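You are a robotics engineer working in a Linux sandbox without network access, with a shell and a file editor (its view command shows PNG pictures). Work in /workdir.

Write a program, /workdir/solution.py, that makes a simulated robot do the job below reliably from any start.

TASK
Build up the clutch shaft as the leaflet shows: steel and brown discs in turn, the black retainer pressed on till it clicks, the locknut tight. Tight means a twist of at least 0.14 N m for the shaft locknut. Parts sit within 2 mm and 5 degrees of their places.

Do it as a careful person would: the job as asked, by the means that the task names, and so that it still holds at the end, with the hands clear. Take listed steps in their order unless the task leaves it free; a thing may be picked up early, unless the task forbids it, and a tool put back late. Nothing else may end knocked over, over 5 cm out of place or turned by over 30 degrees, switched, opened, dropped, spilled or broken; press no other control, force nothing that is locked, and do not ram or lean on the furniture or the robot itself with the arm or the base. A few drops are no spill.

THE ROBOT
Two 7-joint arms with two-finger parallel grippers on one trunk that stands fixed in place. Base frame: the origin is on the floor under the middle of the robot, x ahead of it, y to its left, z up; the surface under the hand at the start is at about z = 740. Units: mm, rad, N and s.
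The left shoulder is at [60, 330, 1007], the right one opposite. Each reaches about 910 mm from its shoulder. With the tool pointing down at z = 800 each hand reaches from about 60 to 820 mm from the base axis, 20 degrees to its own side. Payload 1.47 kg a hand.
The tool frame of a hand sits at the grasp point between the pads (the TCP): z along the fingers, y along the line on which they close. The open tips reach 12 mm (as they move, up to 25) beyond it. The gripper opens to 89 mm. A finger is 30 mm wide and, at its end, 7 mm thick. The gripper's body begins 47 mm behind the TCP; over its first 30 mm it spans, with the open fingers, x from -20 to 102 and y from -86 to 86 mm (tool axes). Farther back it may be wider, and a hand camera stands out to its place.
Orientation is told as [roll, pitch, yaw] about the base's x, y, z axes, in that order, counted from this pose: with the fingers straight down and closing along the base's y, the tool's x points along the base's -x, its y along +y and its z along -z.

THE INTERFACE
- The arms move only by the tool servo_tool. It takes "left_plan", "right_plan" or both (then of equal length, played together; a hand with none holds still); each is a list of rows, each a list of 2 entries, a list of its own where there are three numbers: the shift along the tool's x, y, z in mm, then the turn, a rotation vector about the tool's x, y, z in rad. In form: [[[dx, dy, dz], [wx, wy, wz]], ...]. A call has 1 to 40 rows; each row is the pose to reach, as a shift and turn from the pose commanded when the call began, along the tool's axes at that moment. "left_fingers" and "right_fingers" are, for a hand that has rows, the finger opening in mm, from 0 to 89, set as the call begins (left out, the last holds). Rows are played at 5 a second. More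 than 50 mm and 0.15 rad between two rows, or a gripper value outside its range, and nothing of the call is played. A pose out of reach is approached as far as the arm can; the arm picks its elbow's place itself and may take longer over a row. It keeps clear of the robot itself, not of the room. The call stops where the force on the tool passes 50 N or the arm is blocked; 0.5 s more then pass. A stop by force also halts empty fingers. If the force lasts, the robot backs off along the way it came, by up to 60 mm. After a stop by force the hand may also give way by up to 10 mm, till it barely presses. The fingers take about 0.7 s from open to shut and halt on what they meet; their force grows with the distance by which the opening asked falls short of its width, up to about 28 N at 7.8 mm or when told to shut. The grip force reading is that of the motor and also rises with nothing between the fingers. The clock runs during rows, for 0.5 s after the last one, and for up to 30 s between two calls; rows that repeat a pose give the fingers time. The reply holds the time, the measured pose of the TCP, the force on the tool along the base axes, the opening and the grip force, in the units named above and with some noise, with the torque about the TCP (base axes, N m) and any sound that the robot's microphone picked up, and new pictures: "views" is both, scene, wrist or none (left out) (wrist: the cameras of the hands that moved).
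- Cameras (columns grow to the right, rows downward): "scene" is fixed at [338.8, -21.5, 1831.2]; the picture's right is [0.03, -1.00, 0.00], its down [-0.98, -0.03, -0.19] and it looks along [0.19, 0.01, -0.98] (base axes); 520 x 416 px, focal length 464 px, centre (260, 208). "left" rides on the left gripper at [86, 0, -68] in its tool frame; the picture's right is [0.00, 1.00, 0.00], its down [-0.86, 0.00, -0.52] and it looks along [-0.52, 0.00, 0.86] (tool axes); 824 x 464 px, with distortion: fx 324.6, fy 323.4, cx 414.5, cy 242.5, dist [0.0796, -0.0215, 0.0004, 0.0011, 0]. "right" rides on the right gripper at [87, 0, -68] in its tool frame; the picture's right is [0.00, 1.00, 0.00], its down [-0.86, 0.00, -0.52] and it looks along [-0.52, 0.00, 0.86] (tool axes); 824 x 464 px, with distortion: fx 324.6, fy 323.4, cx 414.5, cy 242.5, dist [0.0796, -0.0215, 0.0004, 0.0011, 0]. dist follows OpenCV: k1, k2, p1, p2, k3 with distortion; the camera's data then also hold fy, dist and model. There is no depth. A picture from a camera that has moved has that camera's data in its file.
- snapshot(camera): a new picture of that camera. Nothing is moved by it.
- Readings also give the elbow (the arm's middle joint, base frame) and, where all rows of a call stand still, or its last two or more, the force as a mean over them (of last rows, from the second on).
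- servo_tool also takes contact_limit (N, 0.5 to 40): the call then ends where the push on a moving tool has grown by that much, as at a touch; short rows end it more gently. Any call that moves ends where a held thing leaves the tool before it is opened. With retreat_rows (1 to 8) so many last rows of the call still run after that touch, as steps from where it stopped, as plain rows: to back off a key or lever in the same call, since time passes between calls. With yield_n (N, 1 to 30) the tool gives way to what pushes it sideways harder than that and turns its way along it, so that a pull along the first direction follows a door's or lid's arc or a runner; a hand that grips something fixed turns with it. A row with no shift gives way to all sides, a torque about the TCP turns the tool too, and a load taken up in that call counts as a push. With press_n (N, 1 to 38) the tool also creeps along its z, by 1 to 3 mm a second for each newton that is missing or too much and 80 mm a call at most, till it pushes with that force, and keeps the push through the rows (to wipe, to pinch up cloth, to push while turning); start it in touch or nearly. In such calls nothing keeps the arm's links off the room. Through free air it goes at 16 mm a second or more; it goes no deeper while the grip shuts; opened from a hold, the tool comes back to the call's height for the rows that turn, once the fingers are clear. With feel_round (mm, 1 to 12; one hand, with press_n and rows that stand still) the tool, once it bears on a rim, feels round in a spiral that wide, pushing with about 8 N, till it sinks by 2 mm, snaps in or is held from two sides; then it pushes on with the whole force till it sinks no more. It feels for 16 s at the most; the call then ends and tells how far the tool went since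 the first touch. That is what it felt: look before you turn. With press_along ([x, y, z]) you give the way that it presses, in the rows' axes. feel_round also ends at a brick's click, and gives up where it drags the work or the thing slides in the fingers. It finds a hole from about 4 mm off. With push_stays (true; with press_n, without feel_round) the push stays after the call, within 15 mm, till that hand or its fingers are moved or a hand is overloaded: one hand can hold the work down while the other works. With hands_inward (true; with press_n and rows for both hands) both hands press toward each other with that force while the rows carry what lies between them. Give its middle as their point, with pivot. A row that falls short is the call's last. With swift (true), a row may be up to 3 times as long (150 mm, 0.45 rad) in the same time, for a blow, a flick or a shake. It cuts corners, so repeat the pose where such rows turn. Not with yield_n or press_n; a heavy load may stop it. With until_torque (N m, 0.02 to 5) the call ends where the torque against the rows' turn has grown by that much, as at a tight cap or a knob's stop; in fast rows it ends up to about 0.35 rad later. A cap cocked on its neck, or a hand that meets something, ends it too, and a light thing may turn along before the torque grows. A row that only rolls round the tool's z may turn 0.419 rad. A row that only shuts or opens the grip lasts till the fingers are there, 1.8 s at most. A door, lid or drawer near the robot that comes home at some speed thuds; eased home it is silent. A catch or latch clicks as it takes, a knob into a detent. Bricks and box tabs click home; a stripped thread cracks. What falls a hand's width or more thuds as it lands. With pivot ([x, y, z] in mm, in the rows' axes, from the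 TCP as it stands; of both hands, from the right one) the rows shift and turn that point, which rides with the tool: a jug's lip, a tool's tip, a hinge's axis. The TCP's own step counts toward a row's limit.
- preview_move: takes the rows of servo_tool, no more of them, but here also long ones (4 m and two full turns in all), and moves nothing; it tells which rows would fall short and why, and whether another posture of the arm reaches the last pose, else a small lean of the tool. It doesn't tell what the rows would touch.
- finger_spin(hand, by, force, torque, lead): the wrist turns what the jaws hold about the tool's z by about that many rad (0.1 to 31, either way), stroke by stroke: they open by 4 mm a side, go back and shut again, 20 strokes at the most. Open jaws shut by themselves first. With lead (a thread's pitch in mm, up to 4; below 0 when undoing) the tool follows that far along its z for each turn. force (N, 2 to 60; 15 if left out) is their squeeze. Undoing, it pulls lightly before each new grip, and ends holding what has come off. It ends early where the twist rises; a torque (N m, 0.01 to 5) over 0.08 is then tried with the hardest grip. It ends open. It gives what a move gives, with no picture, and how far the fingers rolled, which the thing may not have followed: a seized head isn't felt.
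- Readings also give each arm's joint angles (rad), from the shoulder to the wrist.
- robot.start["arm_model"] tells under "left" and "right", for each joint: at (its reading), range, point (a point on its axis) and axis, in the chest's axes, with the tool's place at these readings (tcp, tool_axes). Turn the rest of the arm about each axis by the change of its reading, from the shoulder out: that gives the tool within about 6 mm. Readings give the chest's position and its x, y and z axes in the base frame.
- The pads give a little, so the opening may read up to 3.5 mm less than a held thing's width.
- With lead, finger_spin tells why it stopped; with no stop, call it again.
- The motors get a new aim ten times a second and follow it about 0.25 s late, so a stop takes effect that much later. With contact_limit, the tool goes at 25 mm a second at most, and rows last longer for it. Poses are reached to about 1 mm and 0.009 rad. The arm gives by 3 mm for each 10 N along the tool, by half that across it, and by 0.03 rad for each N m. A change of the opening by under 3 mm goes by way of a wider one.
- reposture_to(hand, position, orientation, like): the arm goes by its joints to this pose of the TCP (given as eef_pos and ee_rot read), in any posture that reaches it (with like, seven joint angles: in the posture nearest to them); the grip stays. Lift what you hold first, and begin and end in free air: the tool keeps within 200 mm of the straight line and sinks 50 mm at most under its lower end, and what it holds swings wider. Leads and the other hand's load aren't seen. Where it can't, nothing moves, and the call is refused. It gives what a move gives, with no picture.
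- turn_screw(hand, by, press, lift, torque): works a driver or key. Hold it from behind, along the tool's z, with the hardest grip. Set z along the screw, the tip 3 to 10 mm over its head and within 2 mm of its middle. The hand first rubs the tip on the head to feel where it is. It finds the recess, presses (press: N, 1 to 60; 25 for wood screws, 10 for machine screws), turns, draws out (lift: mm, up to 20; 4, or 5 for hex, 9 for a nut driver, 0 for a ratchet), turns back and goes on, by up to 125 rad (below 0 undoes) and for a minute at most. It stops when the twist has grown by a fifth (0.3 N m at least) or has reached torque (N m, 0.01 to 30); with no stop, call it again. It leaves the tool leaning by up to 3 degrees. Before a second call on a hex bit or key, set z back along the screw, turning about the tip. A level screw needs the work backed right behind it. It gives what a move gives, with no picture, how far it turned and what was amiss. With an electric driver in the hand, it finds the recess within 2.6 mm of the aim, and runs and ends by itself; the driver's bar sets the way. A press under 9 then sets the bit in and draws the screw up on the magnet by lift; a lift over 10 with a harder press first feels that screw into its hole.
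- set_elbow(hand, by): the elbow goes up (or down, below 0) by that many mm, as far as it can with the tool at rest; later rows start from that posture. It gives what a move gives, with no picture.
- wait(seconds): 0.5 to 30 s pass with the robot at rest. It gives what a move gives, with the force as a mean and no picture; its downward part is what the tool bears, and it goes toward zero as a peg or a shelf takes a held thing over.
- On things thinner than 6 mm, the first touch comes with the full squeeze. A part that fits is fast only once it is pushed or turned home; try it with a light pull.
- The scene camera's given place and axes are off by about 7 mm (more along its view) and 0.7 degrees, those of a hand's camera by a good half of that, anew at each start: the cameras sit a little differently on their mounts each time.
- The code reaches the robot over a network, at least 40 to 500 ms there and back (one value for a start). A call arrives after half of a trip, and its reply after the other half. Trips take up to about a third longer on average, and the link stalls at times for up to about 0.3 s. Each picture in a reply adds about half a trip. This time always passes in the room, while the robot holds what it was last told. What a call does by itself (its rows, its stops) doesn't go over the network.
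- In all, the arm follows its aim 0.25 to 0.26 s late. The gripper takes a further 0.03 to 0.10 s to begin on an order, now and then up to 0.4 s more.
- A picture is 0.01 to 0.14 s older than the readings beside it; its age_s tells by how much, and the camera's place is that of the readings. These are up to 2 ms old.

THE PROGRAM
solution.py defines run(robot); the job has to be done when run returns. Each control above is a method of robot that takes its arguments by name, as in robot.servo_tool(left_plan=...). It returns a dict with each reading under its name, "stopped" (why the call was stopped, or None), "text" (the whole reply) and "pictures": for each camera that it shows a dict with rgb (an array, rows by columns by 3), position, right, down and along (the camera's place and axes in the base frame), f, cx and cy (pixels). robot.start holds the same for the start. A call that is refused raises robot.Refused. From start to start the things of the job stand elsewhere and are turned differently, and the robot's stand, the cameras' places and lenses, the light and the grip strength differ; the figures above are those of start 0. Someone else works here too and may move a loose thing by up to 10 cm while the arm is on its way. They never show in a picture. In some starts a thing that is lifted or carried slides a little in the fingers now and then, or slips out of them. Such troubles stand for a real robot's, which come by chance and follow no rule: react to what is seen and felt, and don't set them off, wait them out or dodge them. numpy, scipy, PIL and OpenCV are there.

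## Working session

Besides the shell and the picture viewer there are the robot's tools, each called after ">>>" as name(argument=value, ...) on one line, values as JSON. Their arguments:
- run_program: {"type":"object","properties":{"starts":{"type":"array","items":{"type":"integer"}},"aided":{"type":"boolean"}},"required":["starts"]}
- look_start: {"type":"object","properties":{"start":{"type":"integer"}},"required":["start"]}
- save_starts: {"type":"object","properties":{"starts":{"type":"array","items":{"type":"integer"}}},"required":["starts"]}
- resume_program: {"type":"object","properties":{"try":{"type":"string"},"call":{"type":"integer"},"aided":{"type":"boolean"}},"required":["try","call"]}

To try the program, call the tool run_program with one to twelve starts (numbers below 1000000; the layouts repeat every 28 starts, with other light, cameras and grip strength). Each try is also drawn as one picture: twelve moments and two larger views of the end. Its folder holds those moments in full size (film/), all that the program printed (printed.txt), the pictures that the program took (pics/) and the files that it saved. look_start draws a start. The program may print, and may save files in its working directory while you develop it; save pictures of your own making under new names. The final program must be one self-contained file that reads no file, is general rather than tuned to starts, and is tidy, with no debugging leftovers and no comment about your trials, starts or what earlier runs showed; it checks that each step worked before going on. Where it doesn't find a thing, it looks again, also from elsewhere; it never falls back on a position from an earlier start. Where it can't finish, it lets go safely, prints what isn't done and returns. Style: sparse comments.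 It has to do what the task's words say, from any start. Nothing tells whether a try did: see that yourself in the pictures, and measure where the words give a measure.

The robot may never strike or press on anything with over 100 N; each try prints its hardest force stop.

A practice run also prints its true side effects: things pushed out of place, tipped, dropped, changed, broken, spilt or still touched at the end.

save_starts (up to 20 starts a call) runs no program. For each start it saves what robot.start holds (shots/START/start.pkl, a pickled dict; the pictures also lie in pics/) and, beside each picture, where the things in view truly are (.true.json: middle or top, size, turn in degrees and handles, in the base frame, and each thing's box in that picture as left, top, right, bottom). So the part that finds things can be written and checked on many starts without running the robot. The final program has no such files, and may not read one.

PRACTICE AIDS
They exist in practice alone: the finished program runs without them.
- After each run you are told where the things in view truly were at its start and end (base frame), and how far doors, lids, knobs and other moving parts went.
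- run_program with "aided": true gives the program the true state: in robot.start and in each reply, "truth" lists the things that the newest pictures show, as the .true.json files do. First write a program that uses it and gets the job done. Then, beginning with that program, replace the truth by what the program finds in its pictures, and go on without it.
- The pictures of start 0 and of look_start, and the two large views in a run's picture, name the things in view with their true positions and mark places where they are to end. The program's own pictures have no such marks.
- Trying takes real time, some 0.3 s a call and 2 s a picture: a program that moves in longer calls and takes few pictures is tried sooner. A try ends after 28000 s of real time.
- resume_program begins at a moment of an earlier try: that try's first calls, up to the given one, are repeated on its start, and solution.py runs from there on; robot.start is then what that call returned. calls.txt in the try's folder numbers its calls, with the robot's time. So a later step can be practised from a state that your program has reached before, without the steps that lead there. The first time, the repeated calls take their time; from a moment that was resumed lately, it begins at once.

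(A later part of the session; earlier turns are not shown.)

View /workdir/dev/m.png

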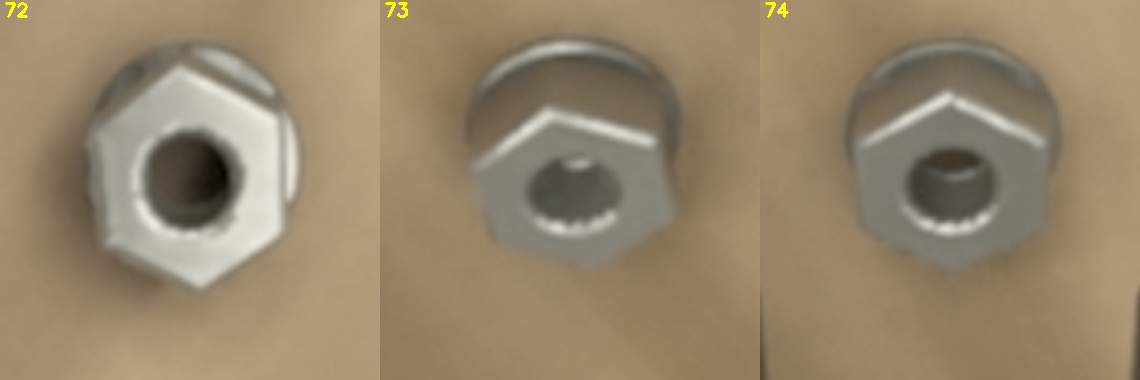

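```bash
cd /workdir/dev; cat p1_motion.py p2_camera.py p3_shapes.py
```

```text
"""Builds up the clutch shaft. Units: mm, rad, N. Poses are 4 x 4 matrices in the base frame."""
from collections import namedtuple
from functools import cache, cached_property
from itertools import combinations, product

import cv2
import numpy as np
from scipy.optimize import least_squares, linear_sum_assignment
from scipy.spatial.transform import Rotation

PI = np.pi
UP = np.array([0.0, 0.0, 1.0])
TOOL_DOWN = np.diag([-1.0, 1.0, -1.0])
SIDE = {"left": 1, "right": -1}
TABLE_Z = 740.0
WRIST = 247.0


class Trouble(Exception):
    """A step that cannot be finished."""


class Mishap(Exception):
    """An attempt that went wrong and can be made again."""


# ---------------------------------------------------------------- geometry

def unit(v):
    v = np.asarray(v, float)
    return v / np.maximum(np.linalg.norm(v, axis=-1, keepdims=True), 1e-9)


def turn(vector):
    return cv2.Rodrigues(np.array(vector, float))[0]


def turn_vector(R):
    return Rotation.from_matrix(R).as_rotvec()


def about_z(angle):
    return turn([0, 0, angle])


def frame(p=(0, 0, 0), R=np.eye(3)):
    T = np.eye(4)
    T[:3, :3], T[:3, 3] = R, p
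    return T


def inverse(T):
    return frame(-T[:3, :3].T @ T[:3, 3], T[:3, :3].T)


def apply(T, points):
    return np.asarray(points, float) @ T[:3, :3].T + T[:3, 3]


def shifted(T, by):
    return frame(T[:3, 3] + by, T[:3, :3])


def distance(A, B):
    return np.linalg.norm(A[:3, 3] - B[:3, 3])


def angle_between(a, b):
    return np.arccos(np.clip(unit(a) @ unit(b), -1, 1))


def swing(a, b):
    """The shortest turn vector that takes direction a to b."""
    axis = np.cross(a, b)
    return (unit(axis) if np.linalg.norm(axis) > 1e-8 else np.array([1.0, 0, 0])) * angle_between(a, b)


def wrap(angle, period=2 * PI):
    return (angle + period / 2) % period - period / 2


def heading(T):
    flat = turn(-swing(UP, T[:3, 2])) @ T[:3, :3]
    return np.arctan2(flat[1, 0], flat[0, 0])


def tool_pose(p, yaw=0.0, lean=0.0):
    """Fingers down, turned by yaw, the tips leaning away from the hand camera."""
    return frame(p, about_z(yaw) @ turn([0, -lean, 0]) @ TOOL_DOWN)


def tip_reach(opening):
    """How far the finger tips stand beyond the TCP."""
    return np.sqrt(55.0 ** 2 - ((opening - 18.6) / 2) ** 2) - 29.8


# ---------------------------------------------------------------- arms

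class Arm:
    def __init__(self, robot, name):
        self.robot, self.name, self.side = robot, name, SIDE[name]
        self.reading = robot.start
        self.shoulder = np.array(robot.start["chest position"]) + robot.start["arm_model"][name]["point"][0]
        self.mount_error, self.camera_offset, self.pictures, self.grey = np.zeros(6), np.zeros(3), 0, None
        self.heard = ""
        self.resync()

    def read(self, key):
        return self.reading[f"{self.name}_{key}"]

    @property
    def opening(self):
        return self.read("grip_width")

    @property
    def twist(self):
        return abs(self.read("joint angles")[2])

    @property
    def force(self):
        return np.array(self.reading.get(f"{self.name}_mean force", self.read("contact_force")))

    def measured(self):
        return frame(self.read("eef_pos"), Rotation.from_euler("xyz", self.read("ee_rot")).as_matrix() @ TOOL_DOWN)

    def resync(self):
        self.aim, self.samples = self.measured(), 1

    def call(self, control, **arguments):
        self.reading = getattr(self.robot, control)(**arguments)
        self.heard += str(self.reading.get("heard", ""))
        return self.reading

    def bearing(self, p):
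        return np.arctan2(*(np.asarray(p)[:2] - self.shoulder[:2])[::-1])

    def split(self, T, near=PI):
        """Lean, yaw and roll of a tool pose. The roll runs from one end of the last joint (0) to the other (2 pi)."""
        lean = swing(-UP, T[:3, 2])
        flat = turn(-lean) @ T[:3, :3] @ TOOL_DOWN
        bearing = self.bearing(T[:3, 3] - WRIST * T[:3, 2])
        roll = near + wrap(self.side * (np.arctan2(flat[1, 0], flat[0, 0]) - bearing) - near)
        return lean, bearing + self.side * roll, roll

    def path(self, stops, step=45.0, angle=0.13):
        poses, A, roll = [], self.aim, self.read("joint angles")[6] + PI
        lean_a, yaw_a, roll = self.split(A, roll)
        for B in stops:
            small = np.linalg.norm(turn_vector(A[:3, :3].T @ B[:3, :3])) < 0.2 and distance(A, B) < 100
            lean_b, yaw_b, roll = self.split(B, roll if small else PI)
            swept = np.hypot(np.linalg.norm(lean_b - lean_a), yaw_b - yaw_a)
            count = int(max(1, np.ceil(distance(A, B) / step), np.ceil(swept / angle)))
            for s in np.arange(1, count + 1) / count:
                R = turn(lean_a + s * (lean_b - lean_a)) @ about_z(yaw_a + s * (yaw_b - yaw_a)) @ TOOL_DOWN
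                poses.append(frame(A[:3, 3] + s * (B[:3, 3] - A[:3, 3]), R))
            A, lean_a, yaw_a = B, lean_b, yaw_b
        return poses

    def rows(self, poses):
        rows, last = [], np.zeros(3)
        for T in poses:
            step = inverse(self.aim) @ T
            w = turn_vector(step[:3, :3])
            last = min((w, w - 2 * PI * unit(w)), key=lambda v: np.linalg.norm(v - last))
            rows.append([step[:3, 3].tolist(), last.tolist()])
        return rows

    def slack(self, poses):
        """How much farther the arm could stretch, by the lengths of its links."""
        z = poses[..., :3, 2]
        wrist = poses[..., :3, 3] - WRIST * z - self.shoulder
        along = (wrist * z).sum(-1)
        return 645 - np.hypot(along, np.linalg.norm(wrist - along[..., None] * z, axis=-1) - 76)

    def strain(self, poses):
        """0 for a comfortable pose, more towards the ends of the reach and of the last joint, 100 beyond them."""
        x, z, slack = poses[..., :3, 0], poses[..., :3, 2], self.slack(poses)
        flat = x - (z - UP) * (x[..., 2] / np.minimum(z[..., 2] - 1, -0.01))[..., None]
        wrist = poses[..., :3, 3] - WRIST * z - self.shoulder
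        roll = self.side * (np.arctan2(-flat[..., 1], -flat[..., 0]) - np.arctan2(wrist[..., 1], wrist[..., 0]))
        margin = abs(wrap(roll))
        return (np.maximum(0, 25 - slack) / 20 + 1.5 * np.maximum(0, 1.1 - margin) + 0.1 * (wrap(roll) < 0)
                + np.maximum(0, 260 - np.hypot(wrist[..., 0], wrist[..., 1])) / 50 + 100 * ((slack < 3) | (margin < 0.3)))

    def can_follow(self, stops):
        poses = self.path(stops, step=400, angle=0.7)
        try:
            reply = self.robot.preview_move(**{f"{self.name}_plan": self.rows(poses)})
        except self.robot.Refused:
            return False
        return "fall short" not in reply["text"]

    def move(self, *stops, step=45.0, rest=0, fingers=None, **options):
        """Goes through the stops on straight lines; tells whether it got to the last."""
        poses = self.path(stops or [self.aim], step=step)
        poses += poses[-1:] * rest
        if fingers is not None:
            options[f"{self.name}_fingers"] = float(np.clip(fingers, 0, 89))
        while poses:
            count = min(len(poses), 40)
            if np.linalg.norm(self.rows(poses[:count])[-1][1]) > 2.8:
                count = min(count, 20)
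            batch, poses = poses[:count], poses[count:]
            self.call("servo_tool", **{f"{self.name}_plan": self.rows(batch)}, **options)
            if not self.track([self.aim] + batch):
                return False
        return True

    def track(self, poses):
        """Keeps the estimate of the commanded pose, which single readings give only roughly."""
        now, goal = self.measured(), poses[-1]
        if self.reading["stopped"]:
            line = np.concatenate([np.linspace(a[:3, 3], b[:3, 3], 40) for a, b in zip(poses, poses[1:])])
            gaps = np.linalg.norm(line - now[:3, 3], axis=1)
            if gaps.min() < 2.5 and np.allclose(poses[0][:3, :3], goal[:3, :3], atol=0.02):
                self.aim = frame(line[gaps.argmin()], goal[:3, :3])
            else:
                self.resync()
            return False
        error = turn_vector(now[:3, :3] @ goal[:3, :3].T)
        free = np.linalg.norm(self.force) < 3.5
        if free and (distance(now, goal) > 4 or np.linalg.norm(error) > 0.04):
            self.resync()
            return False
        self.aim = goal
        if free:
            self.samples = min(self.samples + 1, 7)
            self.aim = frame(goal[:3, 3] + (now[:3, 3] - goal[:3, 3]) / self.samples,
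                             turn(error / self.samples) @ goal[:3, :3])
        return True

    def reposture(self, T):
        """Goes to a pose by the joints, ending with the elbow straight above the line of the arm."""
        joints = self.read("joint angles")
        like = [-self.side * self.bearing(T[:3, 3] - WRIST * T[:3, 2]), 0, 0, joints[3], 0, joints[5], self.split(T)[2] - PI]
        try:
            self.call("reposture_to", hand=self.name, position=T[:3, 3].tolist(), like=[float(q) for q in like],
                      orientation=Rotation.from_matrix(T[:3, :3] @ TOOL_DOWN).as_euler("xyz").tolist())
        except self.robot.Refused:
            return False
        self.resync()
        return True

    def grip(self, opening):
        self.move(rest=3, fingers=opening)

    def look(self):
        """A picture, placed so that it agrees with the arm's own readings."""
        picture = self.robot.snapshot(camera=self.name)["pictures"][self.name]
        self.pictures += 1
        gap = np.subtract(self.read("eef_pos"), View(picture, 0, self.mount_error).tool[:3, 3])
        self.camera_offset += (gap - self.camera_offset) / min(self.pictures, 4)
        view = View(picture, self.opening, self.mount_error, self.camera_offset)
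        view.grey = self.grey
        return view


# ---------------------------------------------------------------- cameras

class View:
    """One picture of a hand camera, with the pose of the tool that took it."""

    MOUNT = frame([86.5, 0, -68.35], turn([0, -0.5438, 0]) @ about_z(PI / 2))

    def __init__(self, picture, opening, mount_error, offset=0.0):
        self.rgb, self.opening = picture["rgb"], opening
        self.K = np.array([[picture["f"], 0, picture["cx"]],
                           [0, picture.get("fy", picture["f"]), picture["cy"]], [0, 0, 1]], float)
        self.dist = np.array(picture.get("dist", np.zeros(5)), float)
        axes = np.array([picture["right"], picture["down"], picture["along"]]).T
        self.given = frame(np.add(picture["position"], offset), Rotation.from_matrix(axes).as_matrix())
        self.tool = self.given @ inverse(self.MOUNT)
        self.fields = {}
        self.remount(mount_error)

    def remount(self, error):
        self.pose = self.given @ frame(error[:3], turn(error[3:]))
        self.eye, self.axes = self.pose[:3, 3], self.pose[:3, :3]

    def project(self, points):
        q = (np.asarray(points, float) - self.eye) @ self.axes
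        depth = np.maximum(q[..., 2], 1e-3)
        x, y = np.clip(q[..., 0] / depth, -1.8, 1.8), np.clip(q[..., 1] / depth, -1.3, 1.3)
        k1, k2, p1, p2, k3 = self.dist
        r = x * x + y * y
        g = 1 + r * (k1 + r * (k2 + r * k3))
        u = x * g + 2 * p1 * x * y + p2 * (r + 2 * x * x)
        v = y * g + p1 * (r + 2 * y * y) + 2 * p2 * x * y
        return np.stack([self.K[0, 0] * u + self.K[0, 2], self.K[1, 1] * v + self.K[1, 2]], -1)

    def normalised(self, pixels):
        flat = cv2.undistortPointsIter(np.asarray(pixels, float).reshape(-1, 1, 2), self.K, self.dist,
                                       None, None, (cv2.TERM_CRITERIA_COUNT, 15, 0)).reshape(-1, 2)
        return np.c_[flat, np.ones(len(flat))]

    def on_level(self, pixels, z):
        rays = self.normalised(pixels) @ self.axes.T
        return self.eye + rays * ((z - self.eye[2]) / np.minimum(rays[:, 2], -1e-3))[:, None]

    def sample(self, image, pixels):
        shape = pixels.shape[:-1]
        flat = pixels.reshape(-1, 2).astype(np.float32)
        grid = np.resize(flat, (-(-len(flat) // 1024), 1024, 2))
        values = cv2.remap(image, grid, None, cv2.INTER_LINEAR)
        return values.reshape(-1, *image.shape[2:])[:len(flat)].reshape(shape + image.shape[2:])

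    def scale(self, point):
        """Pixels for each mm at a point."""
        return self.K[0, 0] / max((point - self.eye) @ self.axes[:, 2], 30)

    def gradient(self, blur):
        """Slopes along x and y of the brightness and of the warmth of the colour."""
        blur = float(0.8 * 1.35 ** np.clip(np.round(np.log(max(blur, 0.8) / 0.8) / 0.3), 0, 7))
        if ("gradient", blur) not in self.fields:
            red, green, blue = np.log(self.rgb.astype(np.float32) + 25).transpose(2, 0, 1)
            layers = [cv2.GaussianBlur(layer, (0, 0), blur * wider)
                      for layer, wider in (((red + green + blue) / 3, 1), ((red - blue) * 0.8, 1.2))]
            self.fields["gradient", blur] = np.dstack([cv2.Scharr(layer, -1, *order, scale=blur / 25)
                                                       for layer in layers for order in ((1, 0), (0, 1))])
        return self.fields["gradient", blur]

    def edge_field(self, blur):
        """Edges as vectors of their doubled angle, about 1 long whatever their contrast."""
        blur = float(round(2 * blur) / 2 if blur < 2 else min(round(blur), 6))
        if ("edges", blur) not in self.fields:
            slopes = self.gradient(blur)
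            x, y = slopes[..., ::2], slopes[..., 1::2]
            energy = (slopes ** 2).sum(2)
            norm = 0.7 * (energy + cv2.GaussianBlur(energy, (0, 0), 2.5 + 1.4 * blur) + 0.009 ** 2)
            field = np.dstack([(x * x - y * y).sum(2), 2 * (x * y).sum(2)]) * (self.clear / norm)[..., None]
            self.fields["edges", blur] = cv2.GaussianBlur(field, (0, 0), np.clip(blur, 0.4, 2.5))
        return self.fields["edges", blur]

    @cached_property
    def features(self):
        sift = cv2.SIFT_create(2500, contrastThreshold=0.01, enable_precise_upscale=True)
        keys, codes = sift.detectAndCompute(cv2.cvtColor(self.rgb, cv2.COLOR_RGB2GRAY),
                                            cv2.erode(self.clear, np.ones((15, 15))))
        if not keys:
            return [], []
        return self.normalised([key.pt for key in keys]), np.sqrt(codes / codes.sum(1, keepdims=True))

    @cached_property
    def colours(self):
        red, green, blue = np.log(self.rgb.astype(np.float32) + 8).transpose(2, 0, 1)
        return np.dstack([green, red - green, blue - green])

    @cached_property
    def clear(self):
        """1 where the fingers are not in the way."""
        mask = np.zeros(self.rgb.shape[:2], np.uint8)
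        mask[5:-3, 3:-3] = 1
        half, tip = self.opening / 2, tip_reach(self.opening)
        finger = [(half, tip), (half + 7, tip), (half, tip - 50), (half + 17, tip - 45)]
        link = [(half + 4, tip - 36), (half + 20, tip - 38), (half + 26, tip - 50), (half + 4, -60), (55, -60)]
        for side, (section, width) in product((-1, 1), ((finger, 15), (link, 13))):
            corners = [(x, side * y, z) for x in (-width, width) for y, z in section]
            hull = cv2.convexHull(np.round(self.project(apply(self.tool, corners))).astype(np.int32))
            cv2.fillConvexPoly(mask, hull, 0)
            cv2.polylines(mask, [hull], True, 0, 3)
        return mask


def match_views(views):
    """Features seen in two pictures: the numbers of the two views, the two rays, and a weight."""
    seen = [(n, *view.features) for n, view in enumerate(views) if len(view.features[0]) > 10]
    rows = [np.zeros((0, 9))]
    for (a, rays_a, codes_a), (b, rays_b, codes_b) in combinations(seen, 2):
        likeness = codes_a @ codes_b.T
        best, gaps = likeness.argmax(1), np.sqrt(np.maximum(2 + 2 * np.partition(-likeness, 1)[:, :2], 0))
        good = (gaps[:, 0] < 0.75 * gaps[:, 1]) & (likeness.argmax(0)[best] == np.arange(len(best)))
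        if good.sum() > 4 and np.linalg.norm(views[a].eye - views[b].eye) > 15:
            rows.append(np.c_[np.tile([a, b, (1 + good.sum() / 40) ** -0.5], (good.sum(), 1)),
                              rays_a[good], rays_b[best[good]]])
    rows = np.concatenate(rows)
    return rows[:, 0].astype(int), rows[:, 1].astype(int), rows[:, 3:6], rows[:, 6:], rows[:, 2]


def calibrate(views):
    """Finds how the camera really sits on its hand. Returns that, and the matched features as points in space."""
    a, b, rays_a, rays_b, weight = match_views(views)
    given, scale = np.array([view.given for view in views]), np.array([4, 4, 4, 0.006, 0.006, 0.006])

    def meet(error):
        poses = given @ frame(error[:3], turn(error[3:]))
        p, q = (np.einsum("nij,nj->ni", poses[k, :3, :3], unit(rays)) for k, rays in ((a, rays_a), (b, rays_b)))
        base, normal = poses[b, :3, 3] - poses[a, :3, 3], np.cross(p, q)
        spread = np.linalg.norm(np.c_[np.cross(base, p), np.cross(base, q)], axis=1)
        reach = (np.cross(base, q) * normal).sum(1) / np.maximum((normal ** 2).sum(1), 1e-9)
        gap = views[0].K[0, 0] * (base * normal).sum(1) / spread
        return gap, poses[a, :3, 3] + p * reach[:, None], np.linalg.norm(normal, axis=1) * np.sign(reach)

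    def cost(error, softness):
        return np.r_[usable * weight * np.log1p((meet(error)[0] / softness) ** 2), 0.2 * (error / scale) ** 2]

    def solve(error):
        for softness in (2.0, 0.8, 0.4):
            for _ in range(6):
                gap = meet(error)[0]
                J = np.stack([(meet(error + 0.01 * e)[0] - gap) / 0.01 for e in np.diag(scale)], 1)
                w = usable * weight / (softness ** 2 + gap ** 2)
                pull = J.T @ (w * gap) + 0.2 * error / scale
                error = error - scale * np.linalg.solve(J.T @ (J * w[:, None]) + 0.2 * np.eye(6), pull)
        return error

    gap, points, parallax = meet(np.zeros(6))
    usable = (abs(gap) < 15) & (parallax > 0) & (points[:, 2] > TABLE_Z - 50)
    if usable.sum() < 40:
        raise Trouble("a hand camera sees too little to be calibrated")
    starts = np.r_[np.zeros((1, 6)), np.diag(scale), -np.diag(scale)]
    error = min(map(solve, starts), key=lambda error: cost(error, 0.4).sum())
    for view in views:
        view.remount(error)
    gap, points, parallax = meet(error)
    return error, points[(abs(gap) < 0.8) & (parallax > 0.15)]


# ---------------------------------------------------------------- the parts

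def circle(radius, count=48):
    angles = np.linspace(0, 2 * PI, count, endpoint=False)
    return radius * np.c_[np.cos(angles), np.sin(angles)]


def repeated(corners, count):
    return np.concatenate([np.array(corners) @ about_z(2 * PI * k / count)[:2, :2].T for k in range(count)])


def toothed(root, tip, count, foot, top=None):
    """The outline of a round with teeth; foot and top are a tooth's half widths."""
    top = top or foot
    start = np.arcsin(foot / root)
    arc = np.linspace(start, 2 * PI / count - start, max(2, 36 // count))
    x = np.sqrt(tip ** 2 - top ** 2)
    return repeated([(x, -top), (x, top)] + list(root * np.c_[np.cos(arc), np.sin(arc)]), count)


def rim(outline, z, face=1, side=1, spacing=1.6):
    """Points on an edge between a level face (1 up, -1 down) and a wall (1 outer, -1 inner, 0 none)."""
    corners = circle(outline) if np.isscalar(outline) else np.asarray(outline, float)
    steps = np.roll(corners, -1, 0) - corners
    ends = np.cumsum(np.linalg.norm(steps, axis=1))
    count = int(np.clip(ends[-1] / spacing, 14, 200))
    along = (np.arange(count) + 0.5) * ends[-1] / count
    k = np.searchsorted(ends, along)
    tangent = unit(steps[k])
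    place = corners[k] + steps[k] - tangent * (ends[k] - along)[:, None]
    return np.c_[place, np.full(count, z), tangent, np.zeros(count), np.tile([face, side, ends[-1] / count], (count, 1))]


def slab(outline, low, high, side=1):
    return [rim(outline, low, -1, side), rim(outline, high, 1, side)]


def hidden(points, eye, rings):
    """Whether solid rings (inner, outer, low, high) stand between the points and the eye."""
    ray = eye - points
    x, y, z = points[..., 0], points[..., 1], points[..., 2]
    a = ray[..., 0] ** 2 + ray[..., 1] ** 2 + 1e-6
    b, c = x * ray[..., 0] + y * ray[..., 1], x * x + y * y
    rise = np.where(abs(ray[..., 2]) < 1e-3, 1e-3, ray[..., 2])
    hit = np.zeros(a.shape, bool)
    for inner, outer, low, high in rings:
        s, t = np.clip((low + 0.3 - z) / rise, 0, 1), np.clip((high - 0.3 - z) / rise, 0, 1)
        s, t = np.minimum(s, t), np.maximum(s, t)
        first, nearest, last = (c + k * (2 * b + a * k) for k in (s, np.clip(-b / a, s, t), t))
        hit |= (t > s) & (nearest < (outer - 0.3) ** 2) & (np.maximum(first, last) > (inner + 0.3) * inner)
    return hit


class Shape:
    """What a part looks like. Its frame sits half way up its axis."""

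    def __init__(self, name, rings, edges, rough=None, radius=None, order=0, reversible=False, tint="grey",
                 face=None, grain=0.8):
        self.name, self.order, self.reversible, self.tint, self.grain = name, order, reversible, tint, grain
        self.crispness = 1.0 if grain < 1 else 0.7
        self.height = max(ring[3] for ring in rings)
        self.radius = radius or max(ring[1] for ring in rings)
        middle = self.height / 2
        self.rings = np.array(rings, float) - [0, 0, middle, middle]
        self.edges = np.concatenate(edges) - np.eye(9)[2] * middle
        self.rough = np.concatenate(rough or edges)[::2] * np.r_[np.ones(8), 2] - np.eye(9)[2] * middle
        self.hull = np.concatenate([np.c_[circle(r, 24), np.full(24, z)] for _, r, *ends in self.rings for z in ends])
        self.face = np.concatenate([np.c_[circle(face or (inner + outer) / 2, 16), np.full(16, z)]
                                    for inner, outer, *ends in self.rings for z in ends])

    def depth(self, R):
        """How far the part reaches below its middle when it is turned by R."""
        return -(self.hull @ R[2]).min()


def plain(name, hole, outer, height, marks=(), **options):
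    edges = slab(outer, 0, height) + slab(hole, 0, height, -1) + [e for r in marks for e in slab(r, 0, height, 0)]
    return Shape(name, [(hole, outer, 0, height)], edges, reversible=True, **options)


def lugged(name, height, tint):
    bore = slab(21.4, 0, height, -1)
    return Shape(name, [(21.5, 27.5, 0, height)], slab(toothed(27.6, 34.8, 4, 6.9), 0, height) + bore,
                 slab(27.5, 0, height) + bore, radius=34, order=4, reversible=True, tint=tint)


HEXAGON = circle(12.4, 6)
PISTON = Shape("piston", [(9.4, 27.6, 0, 10.7), (9.4, 11.2, 10.7, 21.6)],
               slab(27.6, 0, 10.7) + [rim(11.3, 21.6)] + slab(9.4, 0, 21.6, -1))
SPRING = Shape("spring", [(12.6, 15, 0, 14)], slab(14.9, 0.6, 13.4) + slab(12.7, 0.6, 13.4, -1),
               reversible=True, tint="green")
RETAINER = plain("retainer", 9.3, 14.8, 8, tint="black")
HUB = Shape("hub", [(16, 18, 0, 22), (6.6, 18, 22, 29)],
            slab(toothed(17.9, 20.3, 6, 2.3), 0, 29) + [rim(6.6, 29, 1, -1), rim(16, 0, -1, -1)],
            slab(18.2, 0, 29) + [rim(6.6, 29, 1, -1), rim(16, 0, -1, -1)], radius=20.5, order=6)
STEEL = lugged("steel disc", 3, "grey")
BACKING = lugged("backing disc", 8, "black")
BROWN = Shape("brown disc", [(21.5, 27.5, 0, 3)], slab(27.5, 0, 3) + slab(toothed(18.8, 21.9, 6, 5.0, 5.6), 0, 3, -1),
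              slab(27.5, 0, 3) + slab(20, 0, 3, -1), order=6, reversible=True, tint="brown")
WASHER = plain("washer", 6.4, 13.9, 3, tint="brass")
PINION = Shape("pinion", [(6.2, 23.5, 0, 16)],
               [rim(toothed(21.5, 25.7, 22, 2.4, 0.8), 16)] + slab(6.2, 0, 16, -1),
               slab(23.8, 0, 16) + slab(6.2, 0, 16, -1), radius=25.6, order=22, reversible=True, grain=2.2)
BEARING = plain("bearing", 6.3, 15.8, 10, marks=(8.6, 13.3), tint="blue", face=11)
NUT = Shape("locknut", [(5.5, 14, 0, 2.5), (5.5, 11, 2.5, 14)],
            slab(14, 0, 2.5) + [rim(HEXAGON, 14)] + slab(5.7, 0, 14, -1),
            slab(14, 0, 2.5) + [rim(11.4, 14)] + slab(5.7, 0, 14, -1), order=6)

CORNERS, LEAFLET_SIZE = repeated([(1, -1)], 4), (210, 164)
SQUARE = 55 * CORNERS
RIM = np.concatenate([rim(34, 69), rim(29, 69, 1, -1)])
BASKET = Shape("basket", [(0, 55, 0, 12), (0, 49, 12, 26), (29, 34, 26, 69), (0, 8, 26, 64), (0, 5.5, 64, 100),
                          (0, 4.7, 100, 118)],
               [rim(SQUARE, 12), RIM[abs(RIM[:, :2]).min(1) > 9], rim(4.3, 118)]
               + [rim(circle(4.3) + corner, 12, 1, 0) for corner in SQUARE * 47 / 55], radius=70, order=4)
BOARD = Shape("board", [(0, 0, 0, 0)], [rim(CORNERS * (150, 370), 0)], radius=400, order=2)
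LEAFLET = Shape("leaflet", [(0, 0, 0, 0)], [rim(CORNERS * LEAFLET_SIZE, 0)], radius=260, order=2)

STACK = [PISTON, SPRING, RETAINER, HUB, STEEL, BROWN, STEEL, BROWN, STEEL, BROWN, BACKING, WASHER, PINION, BEARING, NUT]
PEGGED = (STEEL, BROWN, BACKING, WASHER)
```

```bash
cd /workdir/dev; cat p4_fit.py p5_search.py
```

```text
# ---------------------------------------------------------------- fitting shapes to pictures

CAMERA_SWAY = 0.35


def outline(shape, edges, poses, view, blockers=()):
    """The edges of a shape in several poses as a view sees them: points, pixels, normals and visible lengths."""
    R, p = poses[:, :3, :3], poses[:, None, :3, 3]
    eye = (view.eye - p) @ R
    points, tangents = (np.broadcast_to(edges[:, k:k + 3], (len(poses), len(edges), 3)) for k in (0, 3))
    face, side, length = edges[:, 6:].T
    ray = eye - points
    wall_shows = (ray[..., 0] * edges[:, 4] - ray[..., 1] * edges[:, 3]) * side > 0
    weight = np.maximum(np.clip(4 * face * unit(ray)[..., 2] - 0.4, 0, 1), wall_shows * (side > 0))
    weight = np.maximum(weight, wall_shows * np.clip(4 * abs(unit(ray)[..., 2]) - 0.4, 0, 1)) * length
    away, towards = np.hypot(eye[..., 0], eye[..., 1]), np.arctan2(eye[..., 1], eye[..., 0])
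    for _, radius, low, high in shape.rings:
        count = int((high - low) / 3)
        if count > 1 and radius < 40:
            z = np.tile(low + (np.arange(count) + 0.5) * (high - low) / count, 2)
            angle = towards + np.arccos(radius / np.maximum(away, radius)) * np.repeat([-1, 1], count)
            flank = np.stack([radius * np.cos(angle), radius * np.sin(angle), z + 0 * angle], -1)
            points, tangents = np.concatenate([points, flank], 1), np.concatenate([tangents, 0 * flank + UP], 1)
            weight = np.concatenate([weight, (away > radius) * np.full(2 * count, (high - low) / count)], 1)
    weight = weight * ~hidden(points, eye, shape.rings)
    points, tangents = points @ R.swapaxes(1, 2) + p, tangents @ R.swapaxes(1, 2)
    for rings, T in blockers:
        weight = weight * ~hidden(apply(inverse(T), points), apply(inverse(T), view.eye), rings)
    pixels = view.project(points)
    step = (view.project(points + 0.2 * tangents) - pixels) / 0.2
    weight = weight * np.linalg.norm(step, axis=-1) * view.sample(view.clear, pixels)
    return points, pixels, unit(step)[..., ::-1] * [1, -1], weight


def support(shape, edges, poses, views, blur=0, shifts=np.zeros((1, 3)), blockers=()):
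    """Edge length (px) that the pictures confirm, and the length that should show, for each pose and shift."""
    found, expected = np.zeros((len(poses), len(shifts))), np.zeros((len(poses), 1))
    centre = poses[:, :3, 3].mean(0)
    for view in views:
        _, pixels, normal, weight = outline(shape, edges, poses, view, blockers)
        owner, k = np.nonzero(weight)
        if not len(k):
            continue
        moves = (view.project(centre + shifts) - view.project(centre)).astype(np.float32)
        field = view.sample(view.edge_field(blur * view.scale(centre)), pixels[owner, k, None].astype(np.float32) + moves)
        nx, ny = normal[owner, k].T
        doubled = (np.c_[nx * nx - ny * ny, 2 * nx * ny] * weight[owner, k, None]).astype(np.float32)
        agreement = field[..., 0] * doubled[:, :1] + field[..., 1] * doubled[:, 1:]
        owners, firsts = np.unique(owner, return_index=True)
        found[owners] += np.add.reduceat(agreement, firsts)
        expected[:, 0] += weight.sum(1)
    return found, expected


def nearest_edges(view, pixels, normal, span, blur=0):
    """How far along its normal each pixel is from an edge, and how sure that edge is."""
    offsets = np.linspace(-1.6 * span, 1.6 * span, 25)
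    field = view.sample(view.gradient(max(blur, span / 3.5)), pixels[:, None] + offsets[:, None] * normal[:, None])
    strength = np.linalg.norm(np.einsum("nkcd,nd->nkc", field.reshape(*field.shape[:2], 2, 2), normal), axis=2)
    aligned = (strength / (np.linalg.norm(field, axis=2) + 1e-6)) ** 4
    peak = (strength[:, 1:-1] >= strength[:, :-2]) & (strength[:, 1:-1] > strength[:, 2:])
    merit = peak * (np.sqrt(strength) * aligned * np.exp(-0.5 * (offsets / span) ** 2))[:, 1:-1]
    n, k = np.arange(len(merit)), merit.argmax(1) + 1
    a, b, c = strength[n, k - 1], strength[n, k], strength[n, k + 1]
    gap = offsets[k] + (offsets[1] - offsets[0]) * np.clip((a - c) / (2 * (a - 2 * b + c) - 1e-9), -0.5, 0.5)
    return gap, (merit.max(1) > 0) * aligned[n, k] * b / (b + 0.02)


def snap(shape, edges, T, views, reaches, blockers=(), prior=None):
    """Moves a pose till its edges lie on those in the pictures. prior: a pose, axes, and the spread along them."""
    size = 6 + 2 * len(views)
    sway = np.zeros((len(views), 2))
    for reach in reaches:
        rows = []
        for n, view in enumerate(views):
            points, pixels, normal, weight = (v[0] for v in outline(shape, edges, T[None], view, blockers))
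            points, pixels, normal, weight = (v[weight > 0] for v in (points, pixels, normal, weight))
            if len(weight) < 4:
                continue
            scale = view.scale(T[:3, 3])
            span = max(1.2, reach * scale)
            gap, sure = nearest_edges(view, pixels + sway[n] * scale, normal, span,
                                      shape.grain * scale * (edges is shape.rough and shape.grain > 1))
            slope = np.stack([((view.project(points + 0.1 * e) - pixels) * normal).sum(1) / 0.1 for e in np.eye(3)], 1)
            row = np.zeros((len(gap), size))
            row[:, :6], row[:, 6 + 2 * n:8 + 2 * n] = np.c_[slope, np.cross(points - T[:3, 3], slope)], normal * scale
            rows.append(np.c_[row, gap, np.full(len(gap), 0.45 * span), sure * weight / 8])
        if not rows:
            break
        rows = np.concatenate(rows)
        J, (gap, slack, weight) = rows[:, :size], rows[:, size:].T
        firm = CAMERA_SWAY ** -2 if len(views) > 1 else 1e4
        stiffness = np.diag([0.01] * 3 + [3.0] * 3 + [firm] * (size - 6))
        pull = np.r_[np.zeros(6), -firm * sway.ravel()]
        if shape.radius < 40 and (not shape.order or edges is shape.rough):
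            stiffness[3:6, 3:6] += 1e6 * np.outer(T[:3, 2], T[:3, 2])
        if prior is not None:
            guess, axes, spread = prior
            axes = np.kron(np.eye(2), axes)
            firmness = axes @ np.diag(np.array(spread, float) ** -2) @ axes.T
            stiffness[:6, :6] += firmness
            pull[:6] = firmness @ np.r_[guess[:3, 3] - T[:3, 3], turn_vector(guess[:3, :3] @ T[:3, :3].T)]
        step = np.zeros(size)
        for _ in range(4):
            w = weight / (1 + ((gap - J @ step) / slack) ** 2) / slack ** 2
            step = np.linalg.solve(J.T @ (J * w[:, None]) + stiffness, J.T @ (w * gap) + pull)
        T = frame(T[:3, 3] + step[:3], turn(step[3:6]) @ T[:3, :3])
        sway += step[6:].reshape(-1, 2)
    return T


def best_turn(shape, T, views, blockers=()):
    angles = np.linspace(0, 2 * PI / shape.order, max(8, 120 // shape.order), endpoint=False)
    poses = np.array([T @ frame(R=about_z(angle)) for angle in angles])
    shifts = np.array(list(product((0, -1.2, 1.2), repeat=3))) if shape.grain > 1 else np.zeros((1, 3))
    found, _ = support(shape, shape.edges, poses, views, 0.35, shifts, blockers)
    k, n = np.unravel_index(found.argmax(), found.shape)
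    return shifted(poses[k], shifts[n])


class Sighting:
    """A shape at a pose, with how well the pictures bear that out."""

    def __init__(self, shape, T, views, blockers=()):
        self.shape, self.pose, self.place = shape, T, T[:3, 3]
        self.tilt = angle_between(T[:3, 2], UP)
        found, expected = np.zeros(3), np.zeros(3)
        sways = np.array(list(product((0, -0.5, 0.5), repeat=2)))
        for view in views:
            _, pixels, normal, weight = (v[0] for v in outline(shape, shape.edges, T[None], view, blockers))
            angle = 2 * np.arctan2(normal[:, 1], normal[:, 0])
            field = view.sample(view.edge_field(0), pixels + view.scale(self.place) * sways[:, None])
            agreement = weight * (field[..., 0] * np.cos(angle) + field[..., 1] * np.sin(angle))
            main = np.angle(weight @ np.exp(1j * angle))
            sector = np.round((angle - main) * 3 / (2 * PI)).astype(int) % 3
            found += np.bincount(sector, agreement[agreement.sum(1).argmax()], 3)
            expected += np.bincount(sector, weight, 3)
        self.length = expected.sum()
        self.match = (found.sum() / (self.length + 30) + (found / (expected + 10)).min()) / 2


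def polish(shape, T, views, blockers=(), prior=None):
    T = snap(shape, shape.rough, T, views, (2.5, 1.8, 1.2), blockers, prior)
    if shape.reversible and T[2, 2] < 0:
        T = T @ frame(R=turn([PI, 0, 0]))
    if shape.order:
        T = best_turn(shape, T, views, blockers)
    return Sighting(shape, snap(shape, shape.edges, T, views, (1.2, 0.8, 0.5, 0.4), blockers, prior), views, blockers)


# ---------------------------------------------------------------- finding things

# Colours as the logarithms of red and of blue over green, against the grey of the table.
TINTS = {"grey": (0.02, -0.05), "black": (0.0, 0.0), "wood": (0.19, -0.28), "green": (-0.38, -0.35),
         "brown": (0.37, -0.46), "brass": (0.2, -0.54), "blue": (-0.42, 0.48)}
BOARD_Z, PEG_Z = TABLE_Z + 12, TABLE_Z + 21


def table_colour(views):
    colours = np.concatenate([view.colours[::6, ::6][view.clear[::6, ::6] > 0] for view in views])
    grey = np.array([0.0, 0.0, -0.03])
    for within in (0.16, 0.1):
        grey = np.median(colours[np.linalg.norm(colours[:, 1:] - grey[1:], axis=1) < within], axis=0)
    return grey


def colour_fits(shape, T, views, blockers=()):
    samples = []
    for view in views:
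        points = apply(T, shape.face)
        pixels = view.project(points)
        eye = apply(inverse(T), view.eye)
        seen = ~hidden(shape.face, eye, shape.rings) & (view.sample(view.clear, pixels) > 0) & (abs(unit(eye)[2]) > 0.2)
        for rings, place in blockers:
            seen &= ~hidden(apply(inverse(place), points), apply(inverse(place), view.eye), rings)
        samples.append(view.sample(view.colours, pixels)[seen] - view.grey)
    samples = np.concatenate(samples)
    if len(samples) < 4:
        return False
    names = np.array(list(TINTS))
    nearest = names[np.linalg.norm(samples[:, None, 1:] - list(TINTS.values()), axis=2).argmin(1)]
    light = np.median(samples[:, 0])
    if shape.tint == "black":
        return np.isin(nearest, ("grey", "black")).mean() > 0.5 and light < -0.3
    if shape.tint == "grey":
        return np.isin(nearest, ("grey", "black")).mean() > 0.5 and light > (-0.5 if shape is STEEL else -0.9)
    return (nearest == shape.tint).mean() > 0.3


def grid(xs, ys, z=0.0):
    return np.stack([*np.meshgrid(xs, ys, indexing="ij"), np.full((len(xs), len(ys)), z)], -1)


def roundness(views, points, inner, outer):
    """For a grid of points: how well the edges between two distances from each run all the way round it."""
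    pitch = points[1, 0, 0] - points[0, 0, 0]
    steps = np.arange(-int(outer / pitch), int(outer / pitch) + 1) * pitch
    x, y = np.meshgrid(steps, steps, indexing="ij")
    radius, angle = np.hypot(x, y), np.arctan2(y, x)
    band = ((radius >= inner) & (radius <= outer)) / np.maximum(radius, 1)
    band /= band.sum()
    total, weights = 0, 0.05
    for view in views:
        pixels = view.project(points)
        field = view.sample(view.edge_field(0.8), pixels)
        normal = np.sqrt(field[..., 0] + 1j * field[..., 1])
        slope = [normal.real * step[..., 0] + normal.imag * step[..., 1] for step in np.gradient(pixels, axis=(0, 1))]
        level = (abs(normal) ** 2 * np.exp(2j * np.arctan2(slope[1], slope[0]))).astype(np.complex64)
        seen = cv2.filter2D(view.sample(view.clear, pixels).astype(np.float32), -1, band)
        weight = seen ** 4 * (300 / np.linalg.norm(points - view.eye, axis=2)) ** 3
        total, weights = total + level * weight, weights + weight
    level = (total / weights).astype(np.complex64)
    sectors = []
    for k in range(6):
        kernel = 6 * band * (abs(wrap(angle - k * PI / 3)) < PI / 6)
        sectors.append(cv2.filter2D(level.real.copy(), -1, kernel * np.cos(2 * angle))
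                       + cv2.filter2D(level.imag.copy(), -1, kernel * np.sin(2 * angle)))
    return cv2.GaussianBlur(np.sort(sectors, axis=0)[:4].mean(0), (0, 0), 1)


def round_spots(views, points, inner, outer, count):
    score = np.max([roundness(views, points + lift * UP, inner, outer) for lift in (-8, 6)], axis=0)
    window = np.ones((2 * int(0.6 * outer / (points[1, 0, 0] - points[0, 0, 0])) + 1,) * 2)
    peaks = (score >= cv2.dilate(score, window)) & (score > 0)
    return points[peaks][np.argsort(-score[peaks])][:count]


def views_of(place, radius, views, count=4):
    """The views that show a place best."""
    ring = place + np.c_[circle(radius, 12), np.zeros(12)]
    worth = [view.sample(view.clear, view.project(ring)).mean() ** 2 * (view.eye[2] - place[2]) ** 0.5
             / np.linalg.norm(view.eye - place) ** 1.5 for view in views]
    return [views[k] for k in np.argsort(worth)[::-1][:count] if worth[k] > 0.35 * max(worth)]


def attitudes(most):
    """Ways to lie, about 15 degrees apart, tilted by at most so many degrees."""
    turns = []
    for tilt in np.radians(np.arange(0, most + 1, 15)):
        count = max(1, int(round(22 * np.sin(tilt))))
        turns += [about_z(2 * PI * k / count) @ turn([tilt, 0, 0]) for k in range(count)]
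    return turns


def merit(sighting):
    return (sighting.match / sighting.shape.crispness - 0.15) * np.sqrt(sighting.length)


def best_of(shape, poses, views, shifts, tries, blockers=(), prior=None):
    """Tries all poses with all shifts roughly, and the most promising ones closely."""
    poses = np.array(poses)
    found, expected = support(shape, shape.rough, poses, views, shape.grain, shifts, blockers)
    scores = (found - 0.2 * expected) / np.sqrt(expected + 30)
    starts = []
    for k in np.argsort(-scores.max(1)):
        T = shifted(poses[k], shifts[scores[k].argmax()])
        if all(distance(T, other) > 5 or angle_between(T[:3, 2], other[:3, 2]) > 0.4 for other in starts):
            starts.append(T)
        if len(starts) == tries:
            break
    sightings = [polish(shape, T, views, blockers, prior) for T in starts if colour_fits(shape, T, views, blockers)]
    return max((s for s in sightings if colour_fits(shape, s.pose, views, blockers)), key=merit, default=None)


def search_at(shape, place, views, levels, within=12, most=180, tries=3, blockers=()):
    """The best fit of a shape that rests near a place on one of the levels."""
    turns = attitudes(min(most, 90 if shape.reversible else 180))
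    poses = [frame([*place[:2], level + shape.depth(R)], R) for R in turns for level in levels]
    steps = np.arange(-within, within + 0.1, 2.0)
    shifts = grid(steps, steps).reshape(-1, 3)
    return best_of(shape, poses, views, shifts[np.linalg.norm(shifts, axis=1) <= within + 1], tries, blockers)


def find_basket(views):
    area = grid(np.arange(330, 860, 4.0), np.arange(-480, 480, 4.0), BOARD_Z + 25)
    steps = np.arange(-18, 19, 3.0)
    shifts, sightings = grid(steps, steps).reshape(-1, 3), []
    for spot in round_spots(views, area, 25, 60, 14):
        near = views_of(spot, 70, views, 5)
        poses = np.array([frame([*spot[:2], BOARD_Z + BASKET.height / 2], about_z(angle))
                          for angle in np.radians(np.arange(-45, 45, 5))])
        found, _ = support(BASKET, BASKET.rough, poses, near, 1.4, shifts)
        k, n = np.unravel_index(found.argmax(), found.shape)
        T = snap(BASKET, BASKET.edges, shifted(poses[k], shifts[n]), near, (3, 2, 1.2, 0.8, 0.5))
        sightings.append(Sighting(BASKET, T, near))
    return max(sightings, key=lambda s: s.match, default=None)


def find_board(basket, views):
    """The basket sits in cleats towards the near edge of the board."""
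    T = frame([*apply(basket, [70, 0, 0])[:2], BOARD_Z], about_z(heading(basket)))
    return snap(BOARD, BOARD.edges, T, views, (4, 2, 1), prior=(T, np.eye(3), [2, 2, 0.01, 1e-4, 1e-4, 0.02]))


def overlap(a, b):
    return np.linalg.norm(a.place - b.place) < 0.75 * max(a.shape.radius, b.shape.radius) + 3


def find_parts(wanted, views, area, known):
    """Looks all over an area for the wanted shapes; what is known already is left out."""
    found, wanted = [], list(wanted)
    spots = {large: round_spots(views, area, *((15, 32) if large else (5, 18)), 40) for large in (False, True)}
    for most, enough in ((0, 0.52), (60, 0.48), (180, 0.22)):
        sightings = []
        for shape in dict.fromkeys(wanted):
            for spot in spots[shape.radius > 20]:
                if any(np.linalg.norm((spot - s.place)[:2]) < 0.8 * s.shape.radius + 4 for s in known + found):
                    continue
                near = views_of(spot, shape.radius, views)
                if near and tint_near(shape, spot, near[0]):
                    levels = (TABLE_Z, BOARD_Z) + (PEG_Z,) * (most == 0)
                    sightings.append(search_at(shape, spot, near, levels, most=most, tries=1 + most // 60))
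        sightings = [s for s in sightings if s and s.match > enough * s.shape.crispness and rests(s)]
        for sighting in sorted(sightings, key=merit, reverse=True):
            if sighting.shape in wanted and not any(overlap(sighting, other) for other in known + found):
                wanted.remove(sighting.shape)
                found.append(sighting)
    return found


def settled(sighting, views, blockers=()):
    """The fit again, now knowing that the part lies on the table, the board or a peg."""
    shape, T = sighting.shape, sighting.pose
    for _ in range(2):
        flat = np.sin(angle_between(T[:3, 2], UP)) < 0.12
        R = turn(swing(T[:3, 2], UP * np.sign(T[2, 2]))) @ T[:3, :3] if flat else T[:3, :3]
        lowest = T[2, 3] - shape.depth(R)
        level = min((TABLE_Z, BOARD_Z) + (PEG_Z,) * (shape in PEGGED), key=lambda z: abs(z - lowest))
        if abs(level - lowest) > 4:
            return sighting
        guess = shifted(frame(T[:3, 3], R), (level - lowest) * UP)
        spread = [5, 5, 0.05, 0.004, 0.004, 0.3] if flat else [5, 5, 0.5, 0.2, 0.2, 0.3]
        T = snap(shape, shape.edges, T, views, (1.2, 0.8, 0.5, 0.4), blockers, (guess, np.eye(3), spread))
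    better = Sighting(shape, T, views, blockers)
    return better if better.match > 0.85 * sighting.match else sighting


def rests(sighting):
    return TABLE_Z - 4 < sighting.place[2] - sighting.shape.depth(sighting.pose[:3, :3]) < PEG_Z + 6


def tint_near(shape, place, view):
    steps = np.linspace(-1, 1, 25) * (shape.radius + 6)
    colours = view.sample(view.colours, view.project(place + grid(steps, steps))) - view.grey
    if shape.tint == "black":
        return (colours[..., 0] < -0.3).mean() > 0.05
    return (np.linalg.norm(colours[..., 1:] - TINTS[shape.tint], axis=-1) < 0.15).mean() > 0.01
```

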